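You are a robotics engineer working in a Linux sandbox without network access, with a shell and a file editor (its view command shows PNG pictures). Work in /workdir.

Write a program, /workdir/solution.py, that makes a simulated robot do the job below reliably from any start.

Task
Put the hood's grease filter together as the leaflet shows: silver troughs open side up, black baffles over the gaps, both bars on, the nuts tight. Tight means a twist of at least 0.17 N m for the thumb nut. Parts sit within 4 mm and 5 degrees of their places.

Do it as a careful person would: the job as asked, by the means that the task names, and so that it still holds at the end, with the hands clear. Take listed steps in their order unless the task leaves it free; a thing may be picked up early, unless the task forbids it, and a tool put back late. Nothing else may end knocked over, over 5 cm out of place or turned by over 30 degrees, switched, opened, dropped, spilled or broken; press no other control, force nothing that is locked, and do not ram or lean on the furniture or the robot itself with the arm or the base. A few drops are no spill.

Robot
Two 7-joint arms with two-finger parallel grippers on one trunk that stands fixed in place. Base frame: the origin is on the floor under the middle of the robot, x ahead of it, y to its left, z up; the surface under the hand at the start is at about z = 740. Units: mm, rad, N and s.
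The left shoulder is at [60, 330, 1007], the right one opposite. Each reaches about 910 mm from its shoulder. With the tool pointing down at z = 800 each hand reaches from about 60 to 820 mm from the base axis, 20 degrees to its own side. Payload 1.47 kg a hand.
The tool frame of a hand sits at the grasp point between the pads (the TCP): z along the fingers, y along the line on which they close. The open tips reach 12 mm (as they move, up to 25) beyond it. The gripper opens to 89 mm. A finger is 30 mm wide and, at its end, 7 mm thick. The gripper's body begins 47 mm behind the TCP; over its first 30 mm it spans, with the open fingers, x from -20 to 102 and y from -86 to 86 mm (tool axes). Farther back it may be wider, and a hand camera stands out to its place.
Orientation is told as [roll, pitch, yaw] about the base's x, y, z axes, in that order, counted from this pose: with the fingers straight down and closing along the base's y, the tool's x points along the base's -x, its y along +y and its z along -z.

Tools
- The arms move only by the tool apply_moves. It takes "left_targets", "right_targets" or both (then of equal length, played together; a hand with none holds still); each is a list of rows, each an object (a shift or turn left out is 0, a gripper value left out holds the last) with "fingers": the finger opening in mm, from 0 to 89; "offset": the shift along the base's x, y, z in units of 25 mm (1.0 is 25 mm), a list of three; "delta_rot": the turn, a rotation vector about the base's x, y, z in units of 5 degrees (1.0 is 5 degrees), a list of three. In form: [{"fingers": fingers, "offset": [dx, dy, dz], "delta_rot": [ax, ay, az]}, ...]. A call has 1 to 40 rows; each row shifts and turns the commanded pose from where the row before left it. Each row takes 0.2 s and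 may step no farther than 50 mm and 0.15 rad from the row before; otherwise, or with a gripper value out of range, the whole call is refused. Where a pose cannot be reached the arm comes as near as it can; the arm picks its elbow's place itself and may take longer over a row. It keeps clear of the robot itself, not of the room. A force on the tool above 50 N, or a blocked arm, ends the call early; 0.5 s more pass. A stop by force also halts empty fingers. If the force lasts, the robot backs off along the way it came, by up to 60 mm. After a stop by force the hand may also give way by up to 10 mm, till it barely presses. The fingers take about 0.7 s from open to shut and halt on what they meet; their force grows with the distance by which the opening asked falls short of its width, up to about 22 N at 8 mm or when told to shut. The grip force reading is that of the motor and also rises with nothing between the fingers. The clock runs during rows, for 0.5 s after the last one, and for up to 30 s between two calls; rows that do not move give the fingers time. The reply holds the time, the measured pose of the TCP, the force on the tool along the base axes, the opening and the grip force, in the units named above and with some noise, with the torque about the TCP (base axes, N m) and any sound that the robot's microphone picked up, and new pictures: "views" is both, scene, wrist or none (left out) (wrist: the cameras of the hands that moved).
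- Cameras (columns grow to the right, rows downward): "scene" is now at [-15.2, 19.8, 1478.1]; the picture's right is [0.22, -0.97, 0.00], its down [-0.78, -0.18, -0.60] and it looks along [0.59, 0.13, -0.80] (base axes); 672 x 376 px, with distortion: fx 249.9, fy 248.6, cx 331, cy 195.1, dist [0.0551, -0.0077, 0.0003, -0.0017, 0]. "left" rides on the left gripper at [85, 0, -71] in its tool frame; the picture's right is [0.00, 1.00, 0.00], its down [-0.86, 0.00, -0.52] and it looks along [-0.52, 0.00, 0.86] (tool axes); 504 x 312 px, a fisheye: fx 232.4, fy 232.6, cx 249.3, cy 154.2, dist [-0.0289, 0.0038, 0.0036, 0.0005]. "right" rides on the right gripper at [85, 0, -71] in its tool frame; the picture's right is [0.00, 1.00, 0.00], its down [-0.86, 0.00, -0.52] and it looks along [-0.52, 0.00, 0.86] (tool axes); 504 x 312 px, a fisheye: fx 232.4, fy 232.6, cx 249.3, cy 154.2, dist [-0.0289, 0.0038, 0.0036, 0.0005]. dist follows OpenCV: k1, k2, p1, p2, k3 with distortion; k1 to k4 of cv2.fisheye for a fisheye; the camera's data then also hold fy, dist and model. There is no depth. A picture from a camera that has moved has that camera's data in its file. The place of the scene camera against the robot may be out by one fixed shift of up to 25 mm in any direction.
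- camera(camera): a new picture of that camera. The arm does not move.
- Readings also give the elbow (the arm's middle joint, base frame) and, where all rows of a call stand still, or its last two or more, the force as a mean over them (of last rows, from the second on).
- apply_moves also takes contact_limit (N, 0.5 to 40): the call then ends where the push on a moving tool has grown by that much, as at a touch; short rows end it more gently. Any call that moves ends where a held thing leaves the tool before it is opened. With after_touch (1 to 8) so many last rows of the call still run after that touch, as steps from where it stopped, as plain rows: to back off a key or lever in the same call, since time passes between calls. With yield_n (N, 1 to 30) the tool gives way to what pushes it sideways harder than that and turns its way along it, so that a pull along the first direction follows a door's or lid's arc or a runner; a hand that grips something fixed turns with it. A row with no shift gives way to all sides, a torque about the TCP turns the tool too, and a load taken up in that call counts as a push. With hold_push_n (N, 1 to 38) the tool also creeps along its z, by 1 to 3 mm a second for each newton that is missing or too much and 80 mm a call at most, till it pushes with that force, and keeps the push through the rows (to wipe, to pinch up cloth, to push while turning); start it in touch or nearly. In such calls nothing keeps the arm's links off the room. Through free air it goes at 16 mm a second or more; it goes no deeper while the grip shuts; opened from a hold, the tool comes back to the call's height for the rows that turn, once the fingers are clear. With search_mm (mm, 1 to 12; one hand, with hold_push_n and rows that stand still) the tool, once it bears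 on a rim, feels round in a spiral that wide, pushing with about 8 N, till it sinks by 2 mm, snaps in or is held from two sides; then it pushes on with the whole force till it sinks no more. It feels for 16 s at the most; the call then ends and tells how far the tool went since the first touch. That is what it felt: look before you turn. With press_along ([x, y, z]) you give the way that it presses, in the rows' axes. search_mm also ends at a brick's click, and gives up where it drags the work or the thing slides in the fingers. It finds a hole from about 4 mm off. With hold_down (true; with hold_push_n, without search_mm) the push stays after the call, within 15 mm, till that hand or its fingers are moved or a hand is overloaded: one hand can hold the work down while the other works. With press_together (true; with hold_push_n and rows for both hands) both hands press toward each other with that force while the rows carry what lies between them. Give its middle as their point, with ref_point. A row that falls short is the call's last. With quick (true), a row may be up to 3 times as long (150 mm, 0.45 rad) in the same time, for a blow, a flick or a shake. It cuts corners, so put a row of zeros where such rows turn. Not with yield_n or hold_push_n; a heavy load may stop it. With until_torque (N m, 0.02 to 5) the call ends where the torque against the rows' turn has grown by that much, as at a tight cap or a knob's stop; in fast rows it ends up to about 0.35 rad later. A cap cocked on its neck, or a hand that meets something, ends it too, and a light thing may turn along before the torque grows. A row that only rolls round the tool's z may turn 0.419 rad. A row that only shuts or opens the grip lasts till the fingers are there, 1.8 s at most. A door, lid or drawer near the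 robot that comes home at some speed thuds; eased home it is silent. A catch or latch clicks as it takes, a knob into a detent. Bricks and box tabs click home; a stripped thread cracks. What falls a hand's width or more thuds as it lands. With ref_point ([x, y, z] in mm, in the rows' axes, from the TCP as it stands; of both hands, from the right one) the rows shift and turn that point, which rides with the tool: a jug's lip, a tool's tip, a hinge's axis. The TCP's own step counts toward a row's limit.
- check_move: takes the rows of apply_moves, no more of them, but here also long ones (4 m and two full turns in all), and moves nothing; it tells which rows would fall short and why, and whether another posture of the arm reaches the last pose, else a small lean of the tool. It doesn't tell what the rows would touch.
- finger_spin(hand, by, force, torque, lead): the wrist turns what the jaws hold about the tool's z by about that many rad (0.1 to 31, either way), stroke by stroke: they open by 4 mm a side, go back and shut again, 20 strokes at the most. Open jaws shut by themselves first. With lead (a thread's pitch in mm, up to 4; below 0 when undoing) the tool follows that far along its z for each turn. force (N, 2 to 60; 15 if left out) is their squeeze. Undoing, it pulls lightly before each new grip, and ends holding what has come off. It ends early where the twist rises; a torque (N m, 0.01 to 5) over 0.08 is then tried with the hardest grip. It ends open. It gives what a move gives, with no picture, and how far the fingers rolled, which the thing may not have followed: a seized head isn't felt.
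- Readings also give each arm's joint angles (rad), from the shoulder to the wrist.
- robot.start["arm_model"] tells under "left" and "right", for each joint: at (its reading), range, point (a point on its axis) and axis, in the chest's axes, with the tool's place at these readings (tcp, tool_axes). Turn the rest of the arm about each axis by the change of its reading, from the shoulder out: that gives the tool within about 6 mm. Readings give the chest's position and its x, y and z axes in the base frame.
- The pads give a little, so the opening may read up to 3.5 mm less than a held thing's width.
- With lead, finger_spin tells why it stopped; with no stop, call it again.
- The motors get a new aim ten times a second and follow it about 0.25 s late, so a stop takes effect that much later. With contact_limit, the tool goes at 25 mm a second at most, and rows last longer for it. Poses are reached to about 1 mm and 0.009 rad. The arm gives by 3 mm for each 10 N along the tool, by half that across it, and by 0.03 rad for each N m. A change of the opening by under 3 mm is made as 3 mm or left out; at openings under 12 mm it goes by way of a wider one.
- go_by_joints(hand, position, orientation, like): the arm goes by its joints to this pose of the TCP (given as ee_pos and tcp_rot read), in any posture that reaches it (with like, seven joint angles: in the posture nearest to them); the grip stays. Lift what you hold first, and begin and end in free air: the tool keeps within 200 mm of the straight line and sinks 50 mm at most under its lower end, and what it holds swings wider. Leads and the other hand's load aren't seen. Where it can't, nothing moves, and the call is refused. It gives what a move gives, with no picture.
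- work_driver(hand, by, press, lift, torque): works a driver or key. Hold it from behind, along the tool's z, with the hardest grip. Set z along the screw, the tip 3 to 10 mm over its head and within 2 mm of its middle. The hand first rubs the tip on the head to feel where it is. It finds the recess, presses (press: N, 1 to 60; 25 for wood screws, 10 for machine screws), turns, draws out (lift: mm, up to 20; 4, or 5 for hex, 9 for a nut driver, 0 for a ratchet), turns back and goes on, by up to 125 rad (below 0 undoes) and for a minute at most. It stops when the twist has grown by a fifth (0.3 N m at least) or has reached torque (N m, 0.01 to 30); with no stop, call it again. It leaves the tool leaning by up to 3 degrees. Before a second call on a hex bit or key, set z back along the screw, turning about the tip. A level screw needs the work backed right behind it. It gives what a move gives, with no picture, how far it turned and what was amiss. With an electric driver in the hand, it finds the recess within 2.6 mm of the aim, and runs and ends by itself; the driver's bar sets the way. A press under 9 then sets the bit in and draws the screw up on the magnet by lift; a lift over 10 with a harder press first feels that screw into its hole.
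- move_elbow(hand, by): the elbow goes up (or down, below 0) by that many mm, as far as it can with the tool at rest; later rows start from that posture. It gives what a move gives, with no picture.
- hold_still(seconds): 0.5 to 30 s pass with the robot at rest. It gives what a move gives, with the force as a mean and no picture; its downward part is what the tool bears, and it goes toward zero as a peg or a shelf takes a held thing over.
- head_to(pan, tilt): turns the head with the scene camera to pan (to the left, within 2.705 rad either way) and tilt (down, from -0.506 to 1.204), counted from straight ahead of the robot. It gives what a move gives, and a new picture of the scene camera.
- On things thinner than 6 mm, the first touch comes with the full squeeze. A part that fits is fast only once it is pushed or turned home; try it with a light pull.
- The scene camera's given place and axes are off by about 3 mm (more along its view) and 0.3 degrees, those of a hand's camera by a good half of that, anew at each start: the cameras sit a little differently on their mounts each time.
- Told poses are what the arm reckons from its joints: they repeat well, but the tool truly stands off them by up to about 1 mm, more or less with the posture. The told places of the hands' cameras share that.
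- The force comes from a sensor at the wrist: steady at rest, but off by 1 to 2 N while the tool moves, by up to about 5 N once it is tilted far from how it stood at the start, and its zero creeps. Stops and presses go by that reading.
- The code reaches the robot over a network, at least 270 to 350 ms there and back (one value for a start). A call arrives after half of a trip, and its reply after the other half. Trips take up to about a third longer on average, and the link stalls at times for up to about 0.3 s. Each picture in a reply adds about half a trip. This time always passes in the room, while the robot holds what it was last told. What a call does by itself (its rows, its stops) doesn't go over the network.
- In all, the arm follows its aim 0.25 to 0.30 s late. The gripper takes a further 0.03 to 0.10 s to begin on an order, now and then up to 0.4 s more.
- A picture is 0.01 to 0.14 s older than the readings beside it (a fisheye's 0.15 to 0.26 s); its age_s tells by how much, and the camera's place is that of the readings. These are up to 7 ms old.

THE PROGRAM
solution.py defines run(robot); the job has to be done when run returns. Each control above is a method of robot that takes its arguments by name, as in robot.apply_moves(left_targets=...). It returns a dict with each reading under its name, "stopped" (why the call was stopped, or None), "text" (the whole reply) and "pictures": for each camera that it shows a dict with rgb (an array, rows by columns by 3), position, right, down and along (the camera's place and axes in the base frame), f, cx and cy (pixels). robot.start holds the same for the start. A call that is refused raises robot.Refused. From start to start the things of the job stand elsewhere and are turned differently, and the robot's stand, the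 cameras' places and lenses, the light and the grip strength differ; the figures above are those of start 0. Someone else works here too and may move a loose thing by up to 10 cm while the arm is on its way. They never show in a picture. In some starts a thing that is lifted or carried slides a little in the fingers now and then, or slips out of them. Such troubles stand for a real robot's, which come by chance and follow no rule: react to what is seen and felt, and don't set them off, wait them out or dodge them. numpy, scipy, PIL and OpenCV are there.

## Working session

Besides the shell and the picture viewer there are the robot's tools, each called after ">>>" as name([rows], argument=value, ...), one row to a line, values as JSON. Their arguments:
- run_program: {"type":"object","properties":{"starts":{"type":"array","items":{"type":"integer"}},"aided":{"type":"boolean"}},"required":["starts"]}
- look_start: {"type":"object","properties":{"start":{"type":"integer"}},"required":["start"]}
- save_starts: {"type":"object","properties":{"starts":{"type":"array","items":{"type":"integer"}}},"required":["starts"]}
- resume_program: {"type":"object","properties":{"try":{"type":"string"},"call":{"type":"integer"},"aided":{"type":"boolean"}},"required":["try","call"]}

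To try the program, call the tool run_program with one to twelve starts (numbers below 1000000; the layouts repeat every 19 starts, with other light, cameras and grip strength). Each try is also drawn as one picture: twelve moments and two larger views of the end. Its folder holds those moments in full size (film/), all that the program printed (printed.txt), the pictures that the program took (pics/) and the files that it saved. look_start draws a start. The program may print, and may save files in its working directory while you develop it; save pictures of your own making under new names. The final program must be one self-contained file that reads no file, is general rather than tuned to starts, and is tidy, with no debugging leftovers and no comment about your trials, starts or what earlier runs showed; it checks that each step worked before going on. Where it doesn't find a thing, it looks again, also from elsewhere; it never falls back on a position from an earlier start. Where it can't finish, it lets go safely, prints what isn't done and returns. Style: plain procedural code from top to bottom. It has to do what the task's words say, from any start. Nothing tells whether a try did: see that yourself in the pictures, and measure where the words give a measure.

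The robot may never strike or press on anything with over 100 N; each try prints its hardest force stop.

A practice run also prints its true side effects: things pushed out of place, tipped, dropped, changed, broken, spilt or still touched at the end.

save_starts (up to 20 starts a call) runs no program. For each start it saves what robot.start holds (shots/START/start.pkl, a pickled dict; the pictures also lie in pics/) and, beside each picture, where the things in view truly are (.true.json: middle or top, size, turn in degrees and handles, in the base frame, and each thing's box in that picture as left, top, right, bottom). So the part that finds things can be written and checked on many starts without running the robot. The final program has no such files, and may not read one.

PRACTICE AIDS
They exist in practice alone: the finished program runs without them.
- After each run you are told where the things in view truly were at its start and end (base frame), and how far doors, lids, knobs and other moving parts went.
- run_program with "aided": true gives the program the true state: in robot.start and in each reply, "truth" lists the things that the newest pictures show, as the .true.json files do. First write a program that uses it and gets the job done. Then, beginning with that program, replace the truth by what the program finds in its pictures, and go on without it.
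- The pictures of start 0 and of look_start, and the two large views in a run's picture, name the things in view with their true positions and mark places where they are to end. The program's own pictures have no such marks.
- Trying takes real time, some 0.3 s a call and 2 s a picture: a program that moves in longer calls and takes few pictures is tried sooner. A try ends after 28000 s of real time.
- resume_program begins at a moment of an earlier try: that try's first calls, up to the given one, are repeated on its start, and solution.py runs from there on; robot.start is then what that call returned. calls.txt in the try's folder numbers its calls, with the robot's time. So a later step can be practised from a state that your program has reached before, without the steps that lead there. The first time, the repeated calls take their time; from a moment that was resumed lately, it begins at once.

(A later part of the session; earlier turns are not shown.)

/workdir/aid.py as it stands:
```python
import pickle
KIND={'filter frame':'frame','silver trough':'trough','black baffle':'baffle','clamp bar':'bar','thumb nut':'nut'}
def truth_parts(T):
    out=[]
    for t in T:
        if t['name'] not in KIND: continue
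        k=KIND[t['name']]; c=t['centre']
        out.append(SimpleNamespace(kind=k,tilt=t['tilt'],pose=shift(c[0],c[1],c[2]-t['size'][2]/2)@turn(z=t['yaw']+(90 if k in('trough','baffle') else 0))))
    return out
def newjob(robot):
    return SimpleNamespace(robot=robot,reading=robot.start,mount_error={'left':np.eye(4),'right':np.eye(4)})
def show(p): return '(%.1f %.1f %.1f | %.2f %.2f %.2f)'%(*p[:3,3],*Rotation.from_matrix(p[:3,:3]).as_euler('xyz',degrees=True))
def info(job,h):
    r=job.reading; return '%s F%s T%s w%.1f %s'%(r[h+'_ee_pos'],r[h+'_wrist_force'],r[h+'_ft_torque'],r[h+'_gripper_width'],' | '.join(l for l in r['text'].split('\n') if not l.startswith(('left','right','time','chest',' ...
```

```bash
cd /workdir && cat src/60*.py src/70*.py
```

```text
# ---------------------------------------------------------------- moving the arms

def tool_pose(job, hand):
    pose = shift(*job.reading[hand + "_ee_pos"])
    pose[:3, :3] = Rotation.from_euler("xyz", job.reading[hand + "_tcp_rot"]).as_matrix()
    return pose @ FINGERS_DOWN


def opening(job, hand):
    return job.reading[hand + "_gripper_width"]


def upright(x, y, z, yaw):
    """The tool's pose with its fingers straight down."""
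    return shift(x, y, z) @ turn(z=yaw) @ FINGERS_DOWN


def lean_and_yaw(hand, tool):
    """A tool's orientation as a lean after a yaw, the yaw counted within the range of the wrist."""
    axis = np.cross(UP, -tool[:3, 2])
    lean = unit(axis) * np.degrees(np.arctan2(np.linalg.norm(axis), -tool[2, 2]))
    yaw = yaw_of(turn(*-lean) @ tool @ FINGERS_DOWN)
    return lean, SIDE[hand] * ((SIDE[hand] * yaw + 25) % 360 - 25)


def wrist_strain(hand, tool):
    """By how many degrees the yaw lies outside the middle of the wrist's range."""
    return max(0.0, abs(SIDE[hand] * lean_and_yaw(hand, tool)[1] - 135) - 90)


def facing(hand, pose):
    """A long part's pose, taken from the end that suits the wrist."""
    return min(pose, pose @ turn(z=180), key=lambda way: wrist_strain(hand, way @ FINGERS_DOWN))


def shoulder(hand):
    return shift(60, 330 * SIDE[hand], 1007)


def stretch(hand, tool):
    """The distance from the shoulder to the wrist that this pose needs; the arm gives 649 mm."""
    to_shoulder = shoulder(hand)[:3, 3] - carry(tool, (0, 0, -247))
    along = to_shoulder @ tool[:3, 2]
    return float(np.hypot(along, np.linalg.norm(to_shoulder - along * tool[:3, 2]) - 76))


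def leaned(job, hand, tool, pivot):
    """The pose leaned back about the pivot as little as needed to be in reach and clear of the leaflet."""
    axis = np.cross(unit((pivot - shoulder(hand)[:3, 3]) * (1, 1, 0)), UP)
    for angle in np.arange(0, 56, 1.5):
        pose = shift(*pivot) @ turn(*axis * angle) @ shift(*-pivot) @ tool
        if stretch(hand, pose) <= FULL_REACH and clearance(carry(pose, BODY), [job.leaflet]) > 12:
            return pose, angle
    return None, None


def aloft(tool):
    """The pose raised until all of the gripper is above everything that lies on the table."""
    return shift(z=max(0.0, TABLE + 63 - carry(tool, gripper_points(60))[:, 2].min())) @ tool


def row(start, end):
    return {"offset": ((end[:3, 3] - start[:3, 3]) / 25).tolist(), "delta_rot": (turn_of(end @ inverse(start)) / 5).tolist()}


def rows_through(hand, poses, step, degrees=7.5):
    """Rows that lead the tool through the poses in straight lines."""
    rows = []
    for start, end in zip(poses, poses[1:]):
        (lean0, yaw0), (lean1, yaw1) = lean_and_yaw(hand, start), lean_and_yaw(hand, end)
        way = end[:3, 3] - start[:3, 3]
        count = int(max(np.linalg.norm(way) / step, (abs(yaw1 - yaw0) + np.linalg.norm(lean1 - lean0)) / degrees)) + 1
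        between = [shift(*start[:3, 3] + s * way) @ turn(*lean0 + s * (lean1 - lean0))
                   @ turn(z=yaw0 + s * (yaw1 - yaw0)) @ FINGERS_DOWN for s in np.linspace(0, 1, count + 1)]
        rows += [row(a, b) for a, b in zip(between, between[1:])]
    return rows


def in_reach(job, hand, tool):
    rows = rows_through(hand, [aloft(tool_pose(job, hand)), aloft(tool), tool], 100, 20)
    return "every row is in reach" in job.robot.check_move(**{hand + "_targets": rows})


def play(job, hand, rows):
    """Run the rows through free air."""
    for first in range(0, len(rows), 40):
        job.reading = job.robot.apply_moves(**{hand + "_targets": rows[first:first + 40]})
        if job.reading["stopped"]:
            raise Setback(f"the {hand} arm was stopped: {job.reading['stopped']}")


def feel(job, hand, way, limit, step=4.0):
    """Shift the tool slowly until it meets a push of so many newtons; tell whether it met one."""
    count = min(40, int(np.linalg.norm(way) / step) + 1)
    rows = [{"offset": (np.array(way) / count / 25).tolist()}] * count
    job.reading = job.robot.apply_moves(**{hand + "_targets": rows}, contact_limit=limit)
    return bool(job.reading["stopped"])


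def lift(job, hand, height):
    count = int(height / 15) + 1
    play(job, hand, [{"offset": [0, 0, height / count / 25]}] * count)


def rise(job, hand):
    height = (aloft(tool_pose(job, hand)) - tool_pose(job, hand))[2, 3]
    if height > 2:
        lift(job, hand, height)


def set_fingers(job, hand, width):
    play(job, hand, [{"fingers": float(min(width, 89))}, {}])


def travel(job, hand, tool, fingers=None):
    """Go up and across to above the pose. One hand works at a time while the other waits at its side."""
    if job.hand not in (None, hand):
        park(job, job.hand)
    job.hand = hand
    rise(job, hand)
    rows = rows_through(hand, [tool_pose(job, hand), aloft(tool)], 30)
    if fingers is not None:
        rows[0]["fingers"] = float(fingers)
        rows += [{}] * (3 - len(rows))
    play(job, hand, rows)


def park(job, hand):
    """Bring the arm to its side of the table, in a posture from which the wrist can turn both ways."""
    if hand == job.hand:
        travel(job, hand, upright(400, 400 * SIDE[hand], 1000, 90 * SIDE[hand]))
    job.reading = job.robot.go_by_joints(hand=hand, position=[400, 400 * SIDE[hand], 1000],
                                         orientation=[0, 0, SIDE[hand] * np.pi / 2], like=[-0.2, -0.3, 0, 2.2, 0, 1.1, -1.8])
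    job.hand = None


def unwind(job, hand):
    """Roll the wrist back to the middle of its range."""
    angle = SIDE[hand] * np.degrees(-1.0 - job.reading[hand + "_joint angles"][6])
    count = int(abs(angle) / 8) + 1
    play(job, hand, [{"delta_rot": [0, 0, angle / count / 5]}] * count)


def look(job, hand):
    reply = job.robot.camera(camera=hand)
    job.seen_truth = reply.get("truth", [])  #DBG
    return make_view(reply["pictures"][hand], opening(job, hand), job.mount_error[hand], job.white[hand])


def look_from(job, hand, tools, target, fingers=None):
    """Views of the target from as near to these poses as the arm can come."""
    views = []
    for tool in tools:
        tool = leaned(job, hand, tool, target[:3, 3])[0]
        if tool is not None:
            travel(job, hand, tool, None if views else fingers)
            views.append(look(job, hand))
    if not views:
        raise Setback("there is no place to look from")
    return views


def aim(job, hand, hold, goal, view, tolerance, lever=0.0):
    """Bring what rides at hold on the tool to the goal. Pictures tell the tool's pose finer than readings."""
    for _ in range(4):
        play(job, hand, rows_through(hand, [view.tool, goal @ inverse(hold)], 15))
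        view = look(job, hand)
        error = inverse(goal) @ view.tool @ hold
        if max(abs(error[0, 3]), abs(error[1, 3]) + lever * abs(error[1, 0]) * 0.6) < tolerance:
            break
    dbg('   aim', _, show(error))  #DBG
    return view


# ---------------------------------------------------------------- knowing where things are

def seated(job):
    return [thing(kind, job.frame.pose @ PLACES[kind][number]) for kind, number in job.filled]


def everything(job, but=None):
    return [other for other in (job.frame, *seated(job), *job.loose) if other is not but]


def empty_places(job, kind):
    return [number for number in range(len(PLACES[kind])) if (kind, number) not in job.filled]


def same_thing(a, b):
    """Whether two findings rest on the same marks in the pictures."""
    if "frame" in (a.kind, b.kind) or (a.kind == "nut") != (b.kind == "nut"):
        return False
    if a.kind == "nut":
        return apart(a.pose, b.pose) < 20
    return abs(a.pose[:3, 0] @ b.pose[:3, 0]) > 0.985 and overlap(a, b, -8)


def doubts_about(job, part):
    return sum(apart(part.pose, pose) < 20 for pose in job.doubts)


def pick_out(job, found):
    """The most credible findings, as many of each kind as are not yet in the frame."""
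    def credit(part):
        crossed = part.kind != "nut" and any(overlap(part, other, -2) for other in everything(job) if other.kind != "nut")
        return part.score - 0.25 * crossed - 0.1 * doubts_about(job, part)

    job.loose = []
    while True:
        found = [part for part in found if part.score > 0.3
                 and sum(other.kind == part.kind for other in job.loose) < len(empty_places(job, part.kind))
                 and not any(same_thing(part, other) for other in everything(job))]
        if not found:
            return
        job.loose.append(max(found, key=credit))


def survey(job, attempt):
    """Look over the whole table with both hands, from other points at each attempt."""
    ahead, aside = ((0, 0), (-70, 50), (-30, -50))[attempt % 3]
    views = []
    for hand in sorted(SIDE, key=lambda hand: hand != job.hand):
        own = []
        for x, y in ((520, 480), (680, 390), (520, 260), (680, 130), (520, 0)):
            travel(job, hand, upright(x + ahead, (y + aside) * SIDE[hand], 950, 90 * SIDE[hand]), None if own else 89)
            own.append(look(job, hand))
        cast = white_of(own)
        job.white[hand] = job.white[hand] + cast
        for view in own:
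            view.log -= cast
        views += own
    take_stock(job, views)


def take_stock(job, views):
    grid = grid_of((150, 1000), (-680, 760))
    maps = [overhead(views, grid, TABLE + height) for height in (5, 14, 23, 32, 41)]
    job.leaflet, job.boards = find_leaflet(views), find_boards(maps[0])
    job.bare = SimpleNamespace(grid=grid, mask=bare_spots(overhead(views, grid, TABLE), 28))
    frames = [(merit, pose) for merit, pose in sweep(maps[2:3], "frame", 23, 5) if clearance(pose[None, :3, 3], [job.leaflet])]
    if not frames:
        raise Setback("the frame is not in sight")
    pose = frames[0][1]
    job.frame = thing("frame", *fit("frame", pose, nearest(views, pose, 4), (3, 3, 0, 0, 0, 1)))
    pick_out(job, [part for part in long_parts(views, maps) + brass_spots(maps[1:])
                   if abs(part.pose[1, 3] - pose[1, 3]) < 580 and clearance(part.pose[None, :3, 3], [job.leaflet]) > 5])
    dbg_stock(job, frames)  #DBG


def calibrate_cameras(job):
    for hand in sorted(SIDE, key=lambda hand: hand != job.hand):
        if hand not in job.calibrated:
            x, y = job.frame.pose[:2, 3]
            views = look_from(job, hand, [upright(min(x, 620), y, TABLE + 110, SIDE[hand] * yaw) for yaw in (60, 150, 240)],
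                              job.frame.pose)
            mount_error, pose = calibrate(views, job.frame.pose)
            scores = [fit("frame", pose, [view], (0.3, 0.3, 0, 0, 0, 0.1))[1] for view in views]
            dbg('cal', hand, show(mount_error), show(pose), np.round(scores, 2))  #DBG
            if len(views) < 3 or min(scores) < 0.5:
                raise Setback("the frame is not where it was seen")
            job.mount_error[hand], job.frame.pose = mount_error, pose
            job.calibrated.add(hand)


def refit_frame(job, views, spread, in_front=()):
    others = everything(job, but=job.frame) + list(in_front)
    pose, score = fit("frame", job.frame.pose, views, (spread, spread, 0.4, 0.04, 0.04, spread / 3), others)
    dbg('   frame', show(pose), '%.2f' % score, err(job, 'frame', pose))  #DBG
    if score < 0.5:
        raise Setback("the frame is not where it was seen")
    job.frame.pose = level(pose)
    return pose


def locate(kind, pose, views, freedom, others):
    """Fit a long part, sliding it along its length for as long as that fits better."""
    best = fit(kind, pose, views, freedom, others)
    for way in (12, -12):
        for _ in range(9):
            slid = fit(kind, best[0] @ shift(way), views, np.minimum(np.r_[5, freedom[1:]], (5, 1, 1, 1, 0.5, 0.5)), others)
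            if slid[1] < best[1] + 0.02:
                break
            best = slid
    return best


def settle(job, part, views):
    """Where a part lies nearly flat on the table or a board, take that for its exact height and tilt."""
    part.flat = False
    for floor in (TABLE, TABLE + BOARD):
        if tilt_of(part.pose) < (9 if part.kind == "nut" else 3) and abs(part.pose[2, 3] - floor) < 3:
            start = level(shift(*carry(part.pose, (0, 0, 10))) @ turn(z=yaw_of(part.pose)), floor)
            part.pose = fit(part.kind, start, views, (1.5, 1, 0, 0, 0, 0.5), everything(job, but=part))[0]
            part.flat = True


def examine(job, hand, part):
    """Look closely at a loose part and at its neighbours."""
    others = everything(job, but=part)
    if part.kind == "nut":
        middle = carry(part.pose, (0, 0, NUT_MIDDLE))
        views = look_from(job, hand, [upright(*middle + 83 * UP, SIDE[hand] * yaw) @ shift(-15) for yaw in (250, 150, 50)],
                          shift(*middle), 89)
        middle, part.score = nut_middle(views, nut_middle(views, middle)[0])
        part.pose = fit_nut(views, middle)
    else:
        above = facing(hand, level(part.pose, part.pose[2, 3])) @ FINGERS_DOWN
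        views = look_from(job, hand, [above @ shift(*offset) for offset in ((-60, -30, -100), (0, 0, -125), (30, 35, -75))],
                          part.pose, 89)
        part.pose, part.score = locate(part.kind, part.pose, views, (6, 3, 3, 6, 1.5, 1.5), others)
        if part.kind != "bar":
            part.score *= identify(views, part.pose, (1, 1, 1, 1, 0.5, 0.5), others).kind == part.kind
    dbg('examine', hand, part.kind, show(part.pose), '%.2f' % part.score, err(job, part.kind, part.pose))  #DBG
    if part.score < 0.55:
        job.doubts.append(part.pose)
        raise Setback(f"the {part.kind} is not where it was seen")
    settle(job, part, views)
    for other in job.loose:
        if other is not part and overlap(part, other, 45):
            if other.kind == "nut":
                middle, score = nut_middle(views, carry(other.pose, (0, 0, NUT_MIDDLE)))
                pose = shift(*middle - NUT_MIDDLE * UP)
            else:
                pose, score = fit(other.kind, other.pose, views, (5, 2, 2, 3, 0.7, 1), everything(job, but=other))
            if score > 0.6:
                other.pose = pose


def look_at_frame(job, spread):
    hand = min(SIDE, key=lambda hand: apart(shoulder(hand), job.frame.pose) - 60 * (hand == job.hand))
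    above = facing(hand, job.frame.pose) @ FINGERS_DOWN
    views = look_from(job, hand, [above @ shift(x, y, -120) for x, y in ((30, 45), (-70, -45))], job.frame.pose, 89)
    refit_frame(job, views, spread)
    return views


def check_seat(job, kind, number, views):
    """Make sure that a part sits in its place."""
    place = job.frame.pose @ PLACES[kind][number]
    others = [other for other in everything(job) if other.kind != kind or apart(other.pose, place) > 1]
    pose, score = fit(kind, place, views, (1, 1, 2, 2, 2, 0) if kind == "nut" else (1.5, 1.5, 1.5, 1, 0.5, 0.7), others)
    error = inverse(place) @ pose
    dbg('   seat', kind, number, show(error), '%.2f' % score)  #DBG
    if score < 0.5 or np.linalg.norm(error[:3, 3]) > 3.2 or tilt_of(error) > 4.5:
        job.filled.remove((kind, number))
        raise Setback(f"a {kind} does not sit in its place")
```

```bash
cd /workdir && cat src/80*.py src/90*.py; cat exp9.py
```

```text
# ---------------------------------------------------------------- taking parts and setting them down

# The width between the pads, the height of the pinch on the part, how far the fingertips reach past
# it at best and at least, the pinch's offset along the part, and the height from which it is lowered.
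HANDLING = {kind: SimpleNamespace(width=width, height=height, depth=depth, least=least, along=along, hover=hover)
            for kind, (width, height, depth, least, along, hover) in {
                "trough": (30, 10, 7.5, -2.5, -15, 24), "baffle": (31, 8, 5.5, -2.5, -15, 18),
                "bar": (11.5, 15, 7.5, -1, 0, 19), "nut": (24.8, NUT_MIDDLE, 4.8, 2, 0, 13),
                "frame": (23, 17, 6, 0, 0, 0)}.items()}


def usual_hold(kind):
    """A part's pose in the tool's frame when it is held for fitting."""
    how = HANDLING[kind]
    return shift(how.along, 0, how.height - how.depth + fingertip(how.width)) @ FINGERS_DOWN


def righting_pitch(hold):
    """The pitch at which the tool comes nearest to holding the part upright, and the tilt that is left."""
    needed = np.degrees(np.arctan2(hold[0, 2], -hold[2, 2]))
    pitch = float(np.clip(needed, -25, 55))
    return pitch, abs(needed - pitch)


def pinches(job, part):
    """The ways to pinch a part: the pose between the pads, the width there, and a cost that is 0 for the usual way."""
    how = HANDLING[part.kind]
    if part.kind == "nut":
        middle = shift(*carry(part.pose, (0, 0, NUT_MIDDLE)))
        if tilt_of(part.pose) < 9 or tilt_of(part.pose) > 171:
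            yaws = np.arange(0, 360, 30 if part.flat else 60)
        else:
            yaws = np.degrees(np.arctan2(part.pose[1, 2], part.pose[0, 2])) + np.array([0, 180])
        ways = [(0, 0)] if part.flat else [(pitch, x) for pitch in range(-25, 56, 10) for x in (-8, -4, 0, 4, 8)]
        return [(middle @ turn(z=yaw) @ FINGERS_DOWN @ turn(y=pitch) @ shift(x), how.width, (abs(pitch) + abs(x)) / 25)
                for yaw in yaws for pitch, x in ways]
    if part.kind == "frame":
        ways = [(shift(132.6 * a, 0, how.height) @ turn(z=90), 4.7) for a in (1, -1)]
        ways += [(shift(24 * a, 88.5 * b, how.height), how.width) for a, b in SIGNS]
        ways += [(place @ shift(z=15), 11.5) for place in PLACES["bar"] if not empty_places(job, "nut")]
        ways = [(part.pose @ local, width) for local, width in ways]
        return [(pose @ turn(z=flip) @ FINGERS_DOWN, width, (pose[0, 3] + 4 * abs(pose[1, 3] - part.pose[1, 3])) / 50)
                for pose, width in ways for flip in (0, 180)]
    walls = [(0, how.width, 0)] + [(14.5 * side, 1, 4) for side in (1, -1) if part.kind == "trough"]
    return [(part.pose @ turn(z=flip) @ shift(along, across, how.height) @ FINGERS_DOWN, width, cost + abs(along - how.along) / 20)
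            for flip in (0, 180) for along in ((-12, 0, 12) if part.kind == "bar" else range(-75, 76, 15))
            for across, width, cost in walls]


def grip_at(job, part, pinch, width):
    """The deepest grip at this pinch that keeps off the ground, with the opening that leaves the most room."""
    how = HANDLING[part.kind]
    askew = abs(pinch[:3, 1] @ part.pose[:3, 2]) * width / 2
    around = everything(job) + [job.leaflet]
    for depth in np.arange(how.depth, how.least + askew, -1.2):
        tool = pinch @ shift(z=depth - fingertip(width))
        options = []
        for gap in (13, 9, 6):
            points = carry(tool, gripper_points(width + gap))
            swept = np.vstack([points, carry(tool, gripper_points(width))])
            if min(swept[:, 2].min() - TABLE, clearance(swept, job.boards)) > 1.3:
                options.append((min(clearance(points, around), 5), width + gap))
        if options and max(options)[0] > 1.5:
            room, wide = max(options)
            return SimpleNamespace(tool=tool, width=width, wide=wide, shallow=how.depth - depth + askew, room=room)
    return None


def plan_grip(job, hand, part):
    """The best grip that the hand can reach. It is exact if the part can be fitted straight from it."""
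    grips = []
    for pinch, width, cost in pinches(job, part):
        tool, lean = leaned(job, hand, pinch @ shift(z=-20), pinch[:3, 3])
        grip = None if tool is None else grip_at(job, part, tool @ shift(z=20), width)
        if grip:
            grip.exact = part.flat and cost == 0 and lean == 0 and grip.shallow < 1.5
            grip.cost = cost + lean / 5 + grip.shallow / 2 - 1.5 * grip.room + wrist_strain(hand, grip.tool) / 25 - 3 * grip.exact
            if part.kind == "nut":
                hold = inverse(grip.tool) @ part.pose
                pitch, tilt = righting_pitch(hold)
                points = np.vstack([carry(hold, (0, 0, NUT_MIDDLE)), gripper_points(width)])
                heights = carry(FINGERS_DOWN @ turn(y=pitch), points)[:, 2]
                grip.cost += tilt / 4 + abs(pitch) / 25 + max(0.0, heights[0] - NUT_MIDDLE - heights[1:].min()) / 2
            grips.append(grip)
    return next((grip for grip in sorted(grips, key=lambda grip: grip.cost)[:25] if in_reach(job, hand, grip.tool)), None)


def close_on(job, hand, part, grip):
    """Come in along the fingers, check that the part is still there, and shut them on it."""
    before = grip.tool @ shift(z=-32)
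    travel(job, hand, grip.tool @ shift(z=-55), grip.wide)
    view = look(job, hand)
    if part.kind == "nut":
        pose, score = fit("nut", part.pose, [view], (1, 1, 1, 2, 2, 0))
    else:
        pose, score = locate(part.kind, part.pose, [view], (2, 1.5, 0.5, 0.5, 0.3, 0.7), everything(job, but=part))
    dbg('   grip', show(grip.tool @ FINGERS_DOWN), 'w%.0f/%.0f room %.1f shallow %.1f exact %d cost %.1f' % (grip.width, grip.wide, grip.room, grip.shallow, grip.exact, grip.cost), 'seen %.2f %.1f' % (score, apart(pose, part.pose)))  #DBG
    if score < 0.4 or apart(pose, part.pose) > 5:
        raise Setback(f"the {part.kind} is no longer where it was")
    tips = shift(z=20)
    view = aim(job, hand, tips, before @ tips, view, 0.4)
    feel(job, hand, (grip.tool @ tips - view.tool @ tips)[:3, 3], 4)
    if np.linalg.norm((tool_pose(job, hand) - grip.tool)[:3, 3]) > 3.5:
        job.doubts.append(part.pose)
        raise Setback(f"the fingers met something on their way to the {part.kind}")
    set_fingers(job, hand, 0)
    dbg('   shut', info(job, hand))  #DBG
    if not -4 < opening(job, hand) - grip.width < 4 + grip.shallow:
        job.doubts.append(part.pose)
        raise Setback(f"the fingers did not get hold of the {part.kind}")


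def take(job, hand, part, grip):
    close_on(job, hand, part, grip)
    job.loose = [other for other in job.loose if other is not part]
    job.held = SimpleNamespace(kind=part.kind, hold=inverse(grip.tool) @ part.pose, grip=grip)
    rise(job, hand)
    if not holding(job):
        raise Setback(f"the {part.kind} slipped out of the fingers")


def holding(job):
    return job.held is not None and opening(job, job.hand) > job.held.grip.width - 4.5


def release(job, width):
    job.held = None
    set_fingers(job, job.hand, width)
    rise(job, job.hand)


def free_spots(job, next_hand, keep_free):
    """Poses of the tool at which the held part rests on bare table, the nearest to the frame first."""
    hand, held = job.hand, job.held
    pitch = righting_pitch(held.hold)[0]
    half = SHAPES[held.kind].size[0] / 2 * (held.kind != "nut")
    spine = carry(held.hold, [(x, 0, 8) for x in np.linspace(-half, half, 19)])
    around = everything(job) + job.boards + list(keep_free)
    spots = job.frame.pose[:2, 3] + np.mgrid[-340:-60:20, -400:401:25].reshape(2, -1).T
    for spot in sorted(spots, key=lambda spot: np.linalg.norm((spot - job.frame.pose[:2, 3]) * (3, 1))):
        for yaw in (90, 135, 180, 225, 270, 45) if held.kind == "nut" else (90,):
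            tool = upright(0, 0, 0, SIDE[hand] * yaw) @ turn(y=pitch)
            tool = shift(*spot - carry(tool, spine[9])[:2], TABLE - carry(tool, gripper_points(25))[:, 2].min()) @ tool
            points = carry(tool, spine) * (1, 1, 0) + (TABLE + 5) * UP
            cells = np.clip((points[:, :2] - job.bare.grid[0, 0]) / CELL, 0, np.array(job.bare.mask.shape) - 1).astype(int)
            if (job.bare.mask[tuple(cells.T)].all() and clearance(points, around, 48) >= 48
                    and clearance(carry(tool, gripper_points(50)), around) > 10
                    and 250 < stretch(hand, tool) < EASY_REACH and apart(shoulder(next_hand), shift(*spot)) < 640):
                yield tool


def set_down(job, next_hand, keep_free=()):
    """Put the held part upright on the table within reach of the next hand, or else back where it lay."""
    hand, held = job.hand, job.held
    spots = islice(free_spots(job, next_hand, keep_free), 30)
    tool = next((tool for tool in spots if in_reach(job, hand, tool)), held.grip.tool)
    travel(job, hand, tool)
    touched = feel(job, hand, (tool - tool_pose(job, hand))[:3, 3] - 4 * UP, 3)
    above = (tool_pose(job, hand) - tool)[2, 3]
    dbg('   down', show(tool @ FINGERS_DOWN), 'above %.1f' % above, touched)  #DBG
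    if not holding(job) or not touched or above > 18:
        raise Setback(f"the {held.kind} could not be set down")
    middle = carry(tool @ held.hold, (0, 0, 8))
    job.loose.append(thing(held.kind, shift(*middle[:2], TABLE) @ turn(z=yaw_of(tool @ held.hold))))
    release(job, held.grip.width + (24 if held.kind == "nut" else 13))


def let_go(job):
    """Leave the working hand empty and clear of the table."""
    if holding(job):
        set_down(job, job.hand)
    elif job.hand:
        release(job, opening(job, job.hand) + 7)


# ---------------------------------------------------------------- fitting the parts

def place_for(hand, frame, kind, number):
    """The pose of a place in the frame, turned to suit the wrist."""
    place = frame @ PLACES[kind][number]
    return shift(*place[:3, 3]) @ turn(z=90 * SIDE[hand]) if kind == "nut" else facing(hand, place)


def effort(hand, frame, kind, number):
    return stretch(hand, place_for(hand, frame, kind, number) @ inverse(usual_hold(kind)))


def places_served(job, hand, kind):
    """The empty places that this hand reaches, those hardest for the other hand first."""
    numbers = [number for number in empty_places(job, kind) if effort(hand, job.frame.pose, kind, number) <= EASY_REACH]
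    return sorted(numbers, key=lambda number: -effort(OTHER[hand], job.frame.pose, kind, number))


def refit_hold(job, views):
    """Measure how the part sits in the fingers, and return it as it hangs in the last view."""
    held = job.held
    riding = [SimpleNamespace(**{**vars(view), "camera": inverse(view.tool) @ view.camera}) for view in views]
    if held.kind == "nut":
        hold, score = fit("nut", held.hold, riding, (1.5, 0.15, 0.5, 0.2, 2, 0))
    else:
        hold, score = locate(held.kind, held.hold, riding, (3, 0.3, 1.5, 0.15, 1, 0.4), ())
    dbg('   hold', show(hold @ FINGERS_DOWN), '%.2f' % score)  #DBG
    if not holding(job) or score < 0.5 or abs(hold[0, 3] - HANDLING[held.kind].along) > (2.5 if held.kind == "nut" else 20):
        raise Setback(f"the {held.kind} has shifted in the fingers")
    held.hold = hold
    return [thing(held.kind, view.tool @ hold) for view in views]


def lay_in(job, hand, number):
    """Lower the held trough, baffle or bar into its place, a little to the side after each catch on an edge."""
    held, how = job.held, HANDLING[job.held.kind]
    for along, across, yaw in ((0, 0, 0), (0, 0, 0), (0.8, 0, 0), (-0.8, 0, 0), (0, 0.8, 0), (0, -0.8, 0),
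                               (0, 0, 0.4), (0, 0, -0.4), (1.6, 0, 0), (-1.6, 0, 0)):
        hover = shift(z=how.hover) @ place_for(hand, job.frame.pose, held.kind, number) @ inverse(held.hold)
        inward = np.sign((inverse(hover) @ job.frame.pose)[1, 3])
        travel(job, hand, hover @ (shift(30, 45 * inward, -45) if held.kind == "bar" else shift(15, 0, -20)))
        view = look(job, hand)
        frame = refit_frame(job, [view], 1.5, refit_hold(job, [view]))
        place = place_for(hand, frame, held.kind, number)
        goal = shift(z=how.hover) @ place @ shift(along, across) @ turn(z=yaw)
        view = aim(job, hand, held.hold, goal, view, 0.4, SHAPES[held.kind].size[0] / 2)
        feel(job, hand, (place - view.tool @ held.hold)[2, 3] * UP - 4 * UP, 3, step=3)
        above = (tool_pose(job, hand) @ held.hold - place)[2, 3]
        dbg('   laid %.1f' % above, info(job, hand))  #DBG
        if holding(job) and above < 3.5:
            release(job, how.width + 8)
            job.filled.append((held.kind, number))
            check_seat(job, held.kind, number, look_from(job, hand, [hover @ shift(10, 20 * inward, -45)], place, 89))
            return
    raise Setback(f"the {held.kind} does not go into its place")


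def find_thread(job, hand, number):
    """Tap the held nut on its stud, at points ever farther from the aim, until it sinks onto it."""
    held = job.held
    place = place_for(hand, job.frame.pose, "nut", number)
    views = look_from(job, hand, [place @ turn(z=SIDE[hand] * yaw) @ shift(z=35) @ inverse(held.hold) for yaw in (150, -30)], place)
    frame = refit_frame(job, views, 1.5, refit_hold(job, views)[:1])
    hover = shift(z=HANDLING["nut"].hover) @ place_for(hand, frame, "nut", number)
    points = sorted((0.8 * (a + b / 2), 0.7 * b) for a in range(-3, 4) for b in range(-3, 4) if abs(a + b) < 4)
    view, stud_top = views[-1], None
    for point in [(3, 0)] + sorted(points, key=np.linalg.norm):
        view = aim(job, hand, held.hold, hover @ shift(*point), view, 0.25)
        touched = feel(job, hand, -10 * UP, 2, step=1.5)
        height = (tool_pose(job, hand) @ held.hold)[2, 3]
        dbg('   tap', np.round(point, 1), '%.1f' % height, touched, job.reading[hand + '_wrist_force'])  #DBG
        if not (touched and holding(job)):
            break
        if stud_top is None:
            stud_top = height
        elif stud_top - height > 1.8:
            return
        lift(job, hand, hover[2, 3] - height)
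        view = look(job, hand)
    raise Setback("the nut does not find its stud")


def screw_on(job, hand, number):
    find_thread(job, hand, number)
    job.held, tight = None, False
    for torque in (0.25, 0.25, 0.25, 0.25, 0.21):
        job.reading = job.robot.finger_spin(hand=hand, by=31, force=15, torque=torque, lead=1.0)
        dbg('   spin', info(job, hand))  #DBG
        tight = "torque asked for" in (job.reading["stopped"] or "")
        if tight:
            break
    rise(job, hand)
    unwind(job, hand)
    if not tight:
        raise Setback("the nut does not get tight")
    job.filled.append(("nut", number))
    place = place_for(hand, job.frame.pose, "nut", number)
    views = look_from(job, hand, [place @ turn(z=SIDE[hand] * yaw) @ shift(z=75) @ FINGERS_DOWN for yaw in (90, -30)], place, 89)
    refit_frame(job, views, 3)
    check_seat(job, "nut", number, views)


def hand_for(job, part):
    """The hand that can both take the part and fit it, or else the one nearest to it."""
    return min(SIDE, key=lambda hand: apart(shoulder(hand), part.pose) - 60 * (hand == job.hand) * (apart(shoulder(hand), part.pose) < 640)
               - 1000 * (apart(shoulder(hand), part.pose) < 690 and bool(places_served(job, hand, part.kind))))


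def handle_one(job, kind):
    """Fit one part of this kind, or move one to where it can be gripped for fitting."""
    parts = sorted((part for part in job.loose if part.kind == kind),
                   key=lambda part: apart(shoulder(hand_for(job, part)), part.pose) + 300 * doubts_about(job, part)
                   + 1000 * (not places_served(job, hand_for(job, part), kind)))
    if not parts:
        raise Setback(f"no loose {kind} is in sight")
    for part in parts:
        hand = hand_for(job, part)
        examine(job, hand, part)
        grip = plan_grip(job, hand, part)
        if grip:
            take(job, hand, part, grip)
            numbers = places_served(job, hand, kind)
            if not (numbers and grip.exact):
                set_down(job, hand if numbers else OTHER[hand])
                return
            job.held.hold = shift(*job.held.hold[:3, 3]) @ FINGERS_DOWN
            (screw_on if kind == "nut" else lay_in)(job, hand, numbers[0])
            return
    crowding = [other for other in job.loose if other.kind != kind and any(overlap(part, other, 25) for part in parts)]
    if not crowding:
        raise Setback(f"no {kind} can be gripped where it lies")
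    move_aside(job, crowding[0])


def move_aside(job, part, keep_free=()):
    hand = min(SIDE, key=lambda hand: apart(shoulder(hand), part.pose))
    examine(job, hand, part)
    grip = plan_grip(job, hand, part)
    if not grip:
        raise Setback(f"a {part.kind} is in the way and cannot be gripped")
    take(job, hand, part, grip)
    set_down(job, hand, keep_free)


# ---------------------------------------------------------------- the frame

def all_in_reach(job, frame, spare=0.0):
    return all(min(effort(hand, frame, kind, number) for hand in SIDE) <= EASY_REACH - spare
               for kind in PLACES for number in empty_places(job, kind))


def slide_frame(job, way):
    """Slide the frame over the table, holding it at its near side."""
    look_at_frame(job, 3)
    hand, start = job.hand, job.frame.pose
    grip = plan_grip(job, hand, job.frame)
    if not grip:
        raise Setback("the frame cannot be gripped")
    close_on(job, hand, job.frame, grip)
    before = tool_pose(job, hand)
    feel(job, hand, way, 15)
    dbg('   slid', way, info(job, hand))  #DBG
    gone = (tool_pose(job, hand) - before)[:3, 3] * (1, 1, 0)
    job.frame.pose, job.pulled = shift(*gone) @ start, job.pulled + gone
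    release(job, grip.wide)
    look_at_frame(job, 3)


def bring_frame_near(job):
    """Draw the frame toward the robot if some of its places are out of reach."""
    if all_in_reach(job, job.frame.pose):
        return
    edges = SHAPES["frame"].edges
    outline = carry(job.frame.pose, edges[edges[:, 2] == 0, :3] + 5 * UP)
    options = []
    for angle in np.radians((0, 3, -3, 6, -6, 10, -10, 16, -16, 25, -25)):
        heading = np.array([-np.cos(angle), np.sin(angle), 0])
        distance = next((d for d in range(10, 220, 5) if all_in_reach(job, shift(*d * heading) @ job.frame.pose, 8)), None)
        if distance:
            swept = np.vstack([outline + d * heading for d in np.linspace(4, distance, 12)])
            in_way = [part for part in job.loose if clearance(swept, [part]) < min(3.0, 0.7 * clearance(outline, [part]))]
            cost = distance + 100 * len(in_way) - 30 * min(clearance(swept, job.boards), 6)
            options.append((cost, distance * heading, in_way))
    if not options:
        raise Setback("the frame is out of reach")
    _, way, in_way = min(options, key=lambda option: option[0])
    for part in in_way:
        move_aside(job, part, [thing("frame", shift(*share * way) @ job.frame.pose) for share in (0.5, 1)])
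    slide_frame(job, way)
    if not all_in_reach(job, job.frame.pose):
        raise Setback("the frame did not come within reach")


# ---------------------------------------------------------------- the whole job

def assemble(job):
    """Carry on from wherever the work stands."""
    calibrate_cameras(job)
    for kind, places in PLACES.items():
        for _ in range(4 * len(places)):
            if empty_places(job, kind):
                bring_frame_near(job)
                handle_one(job, kind)
        if empty_places(job, kind):
            raise Setback(f"a {kind} is still missing from the frame")
        if kind not in job.checked:
            views = look_at_frame(job, 2)
            for number in range(len(places)):
                check_seat(job, kind, number, views)
            job.checked.add(kind)
    if np.linalg.norm(job.pulled) > 15:
        slide_frame(job, -job.pulled)


def run(robot):
    job = SimpleNamespace(robot=robot, reading=robot.start, hand=None, held=None, frame=None, loose=[], filled=[],
                          doubts=[], calibrated=set(), checked=set(), pulled=np.zeros(3),
                          mount_error={hand: np.eye(4) for hand in SIDE}, white={hand: 0.0 for hand in SIDE})
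    dbg_start(job)  #DBG
    for attempt in range(15):
        try:
            let_go(job)
            if job.frame is None:
                park(job, "left")
                park(job, "right")
            survey(job, attempt)
            assemble(job)
            break
        except (Setback, robot.Refused) as trouble:
            print(f"Setback: {trouble}")
            dbg_setback(job, attempt)  #DBG
    for step in (let_go, lambda job: job.hand and park(job, job.hand)):
        try:
            step(job)
        except (Setback, robot.Refused) as trouble:
            print(f"Setback: {trouble}")
    missing = [f"{len(empty_places(job, kind))} x {kind}" for kind in PLACES if empty_places(job, kind)]
    print("Not fitted: " + ", ".join(missing) if missing else "The filter is assembled and its nuts are tight.")
def stir(job,hand,push,radius,count=36,yaw=0.0,per=9):
    k=np.arange(count+1); r=radius*np.minimum(k/(count-6),(count-k)/4).clip(0,1); p=r*np.exp(2j*np.pi*k/per); a=yaw*np.sin(2*np.pi*k/12)
    rows=[{'offset':[d.real/25,d.imag/25,0],'delta_rot':[0,0,float(b)/5]} for d,b in zip(np.diff(p),np.diff(a))]
    job.reading=job.robot.apply_moves(**{hand+'_targets':rows},hold_push_n=push)
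def run(robot):
    job=newjob(robot); job.white={'left':0,'right':0}; h='right'; job.hand=h; JOB.append(job); job.robot=Counted(robot)
    def fr():
        v=look(job,h); return [(t['centre'],t['yaw']) for t in job.seen_truth if t['name']=='filter frame']
    rs=np.random.default_rng(1); z0=tool_pose(job,h)[2,3]
    base=shift(505.5,38.6,z0+5)@turn(z=yaw_of(tool_pose(job,h)@FINGERS_DOWN))@FINGERS_DOWN
    for push,rad,yaw in [(2,2,0),(3,2,0),(3,2,0.4),(2,2,0.4)]:
      for k in range(4):
        d=rs.uniform(-1.3,1.3,2); y=rs.uniform(-.35,.35)
        lift(job,h,z0+5-tool_pose(job,h)[2,3]); play(job,h,rows_through(h,[tool_pose(job,h),shift(*d)@base@turn(z=y)],10))
        feel(job,h,-23*UP,3,step=3); a=z0-tool_pose(job,h)[2,3]
        if a<5: stir(job,h,push,rad,yaw=yaw)
        b=z0-tool_pose(job,h)[2,3]
        print(push,rad,yaw,d.round(1),'%.1f'%y,'sunk %.1f -> %.1f'%(a,b),job.reading['right_wrist_force'],job.reading['stopped'] and job.reading['stopped'][:25],fr())
        if b>5: base=shift(*(tool_pose(job,h)-base)[:2,3])@base
```

```bash
cd /workdir; cat dev.py | head -60
```

```text
import glob,json,pickle,os,sys
for _f in sorted(glob.glob('/workdir/src/*.py')): exec(compile(open(_f).read(),_f,'exec'))
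def loadpic(path):
    p=json.load(open(path+'.json')); p['rgb']=cv2.imread(path+'.png')[:,:,::-1].copy(); return p
def save(name,ims,cols=2):
    H=max(i.shape[0] for i in ims); W=max(i.shape[1] for i in ims); rows=(len(ims)+cols-1)//cols
    M=np.zeros((rows*H,cols*W,3),np.uint8)
    for k,i in enumerate(ims): M[k//cols*H:k//cols*H+i.shape[0],k%cols*W:k%cols*W+i.shape[1]]=i
    cv2.imwrite('/workdir/tmp/'+name,M[:,:,::-1])
def draw(view,parts,s=2,mask=False,label=''):
    im=cv2.resize(view.rgb,None,fx=s,fy=s,interpolation=cv2.INTER_CUBIC)
    if mask:
        for c in cv2.findContours(cv2.resize(view.open,None,fx=s,fy=s),cv2.RETR_LIST,cv2.CHAIN_APPROX_NONE)[0]: cv2.drawContours(im,[c],0,(0,255,255),1)
    col={'frame':(0,255,0),'trough':(0,200,255),'baffle':(255,0,255),'bar':(255,255,0),'nut':(255,0,0)}
    for k,pose in parts:
        e=edges_from(k,(inverse(pose)@view.camera)[:3,3]); uv=project(view,carry(pose,e[:,:3]))
        for u in uv[in_sight(view,uv)]:
            x,y=int((u[0]+.5)*s),int((u[1]+.5)*s); im[y:y+1+(s>=2),x:x+1+(s>=2)]=col.get(k,(255,255,255))
    cv2.putText(im,label,(3,14),0,0.45,(0,255,0),1)
    return im
DATA={int(p.split('start')[1].split('/')[0]):p for p in sorted(glob.glob('/workdir/runs/*/data.pkl'))}
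def data(n): return pickle.load(open(DATA[n],'rb'))
def views_of(L): return [make_view(p,w,np.eye(4)) for h,p,w,t in L]
exec(open('/workdir/aid.py').read())
def put(im,txt):
    im=im.copy(); cv2.putText(im,str(txt),(3,14),0,0.45,(0,255,0),1); return im
def match(parts,pose,kinds,tol=6):
    for p in parts:
        if p.kind in kinds and apart(p.pose,pose)<tol and (p.kind=='nut' or abs((yaw_of(p.pose)-yaw_of(pose)+90)%180-90)<3): return p
def balanced(D):
    V=views_of(D['survey']); W=[]
    for h in (0,1):
        px=np.vstack([v.log[v.open>0][::20] for v in V[5*h:5*h+5]]); px=px[px[:,0]>np.median(px[:,0])]; u=px[:,0]-px[:,1]
        g=px[u<np.percentile(u,50)]; w=np.median(g-g[:,1:2],0); W.append(w)
        for v in V[5*h:5*h+5]: v.log=v.log-w
    return V,W
def patch(v,c,r=30,s=3,parts=()):
    u=project(v,np.array(c,float)); im=draw(v,parts,s) if parts else cv2.resize(v.rgb,None,fx=s,fy=s,interpolation=cv2.INTER_CUBIC)
    return cv2.getRectSubPix(im,(2*r*s,2*r*s),(float(u[0]*s),float(u[1]*s)))
import re
def P6(s):
    v=[float(x) for x in re.findall(r'-?\d+\.?\d*',s)]; p=shift(*v[:3]); p[:3,:3]=Rotation.from_euler('xyz',v[3:6],degrees=True).as_matrix(); return p
def mounts(run):
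    return {l.split()[3]:P6(l[l.index('('):l.index(')')]) for l in open('/workdir/runs/%s/log.txt'%run) if ' cal ' in l}
def rv(run,n,w):
    f=glob.glob('/workdir/runs/%s/pics/%03d_*.png'%(run,n))[0][:-4]; return make_view(loadpic(f),w,mounts(run)[f.split('_')[-1]])
def picmap(run):
    calls=[int(l.split()[0]) for l in open('/workdir/runs/%s/calls.txt'%run) if l.split()[3]=='camera']
    files=sorted((f[:-4] for f in glob.glob('/workdir/runs/%s/pics/*.png'%run) if '/000_' not in f),key=lambda f:int(f.split('/')[-1].split('_')[0]))
    return dict(zip(calls,files))
def rv(run,n,w):
    f=picmap(run)[n]; return make_view(loadpic(f),w,mounts(run).get(f.split('_')[-1],np.eye(4)))
```

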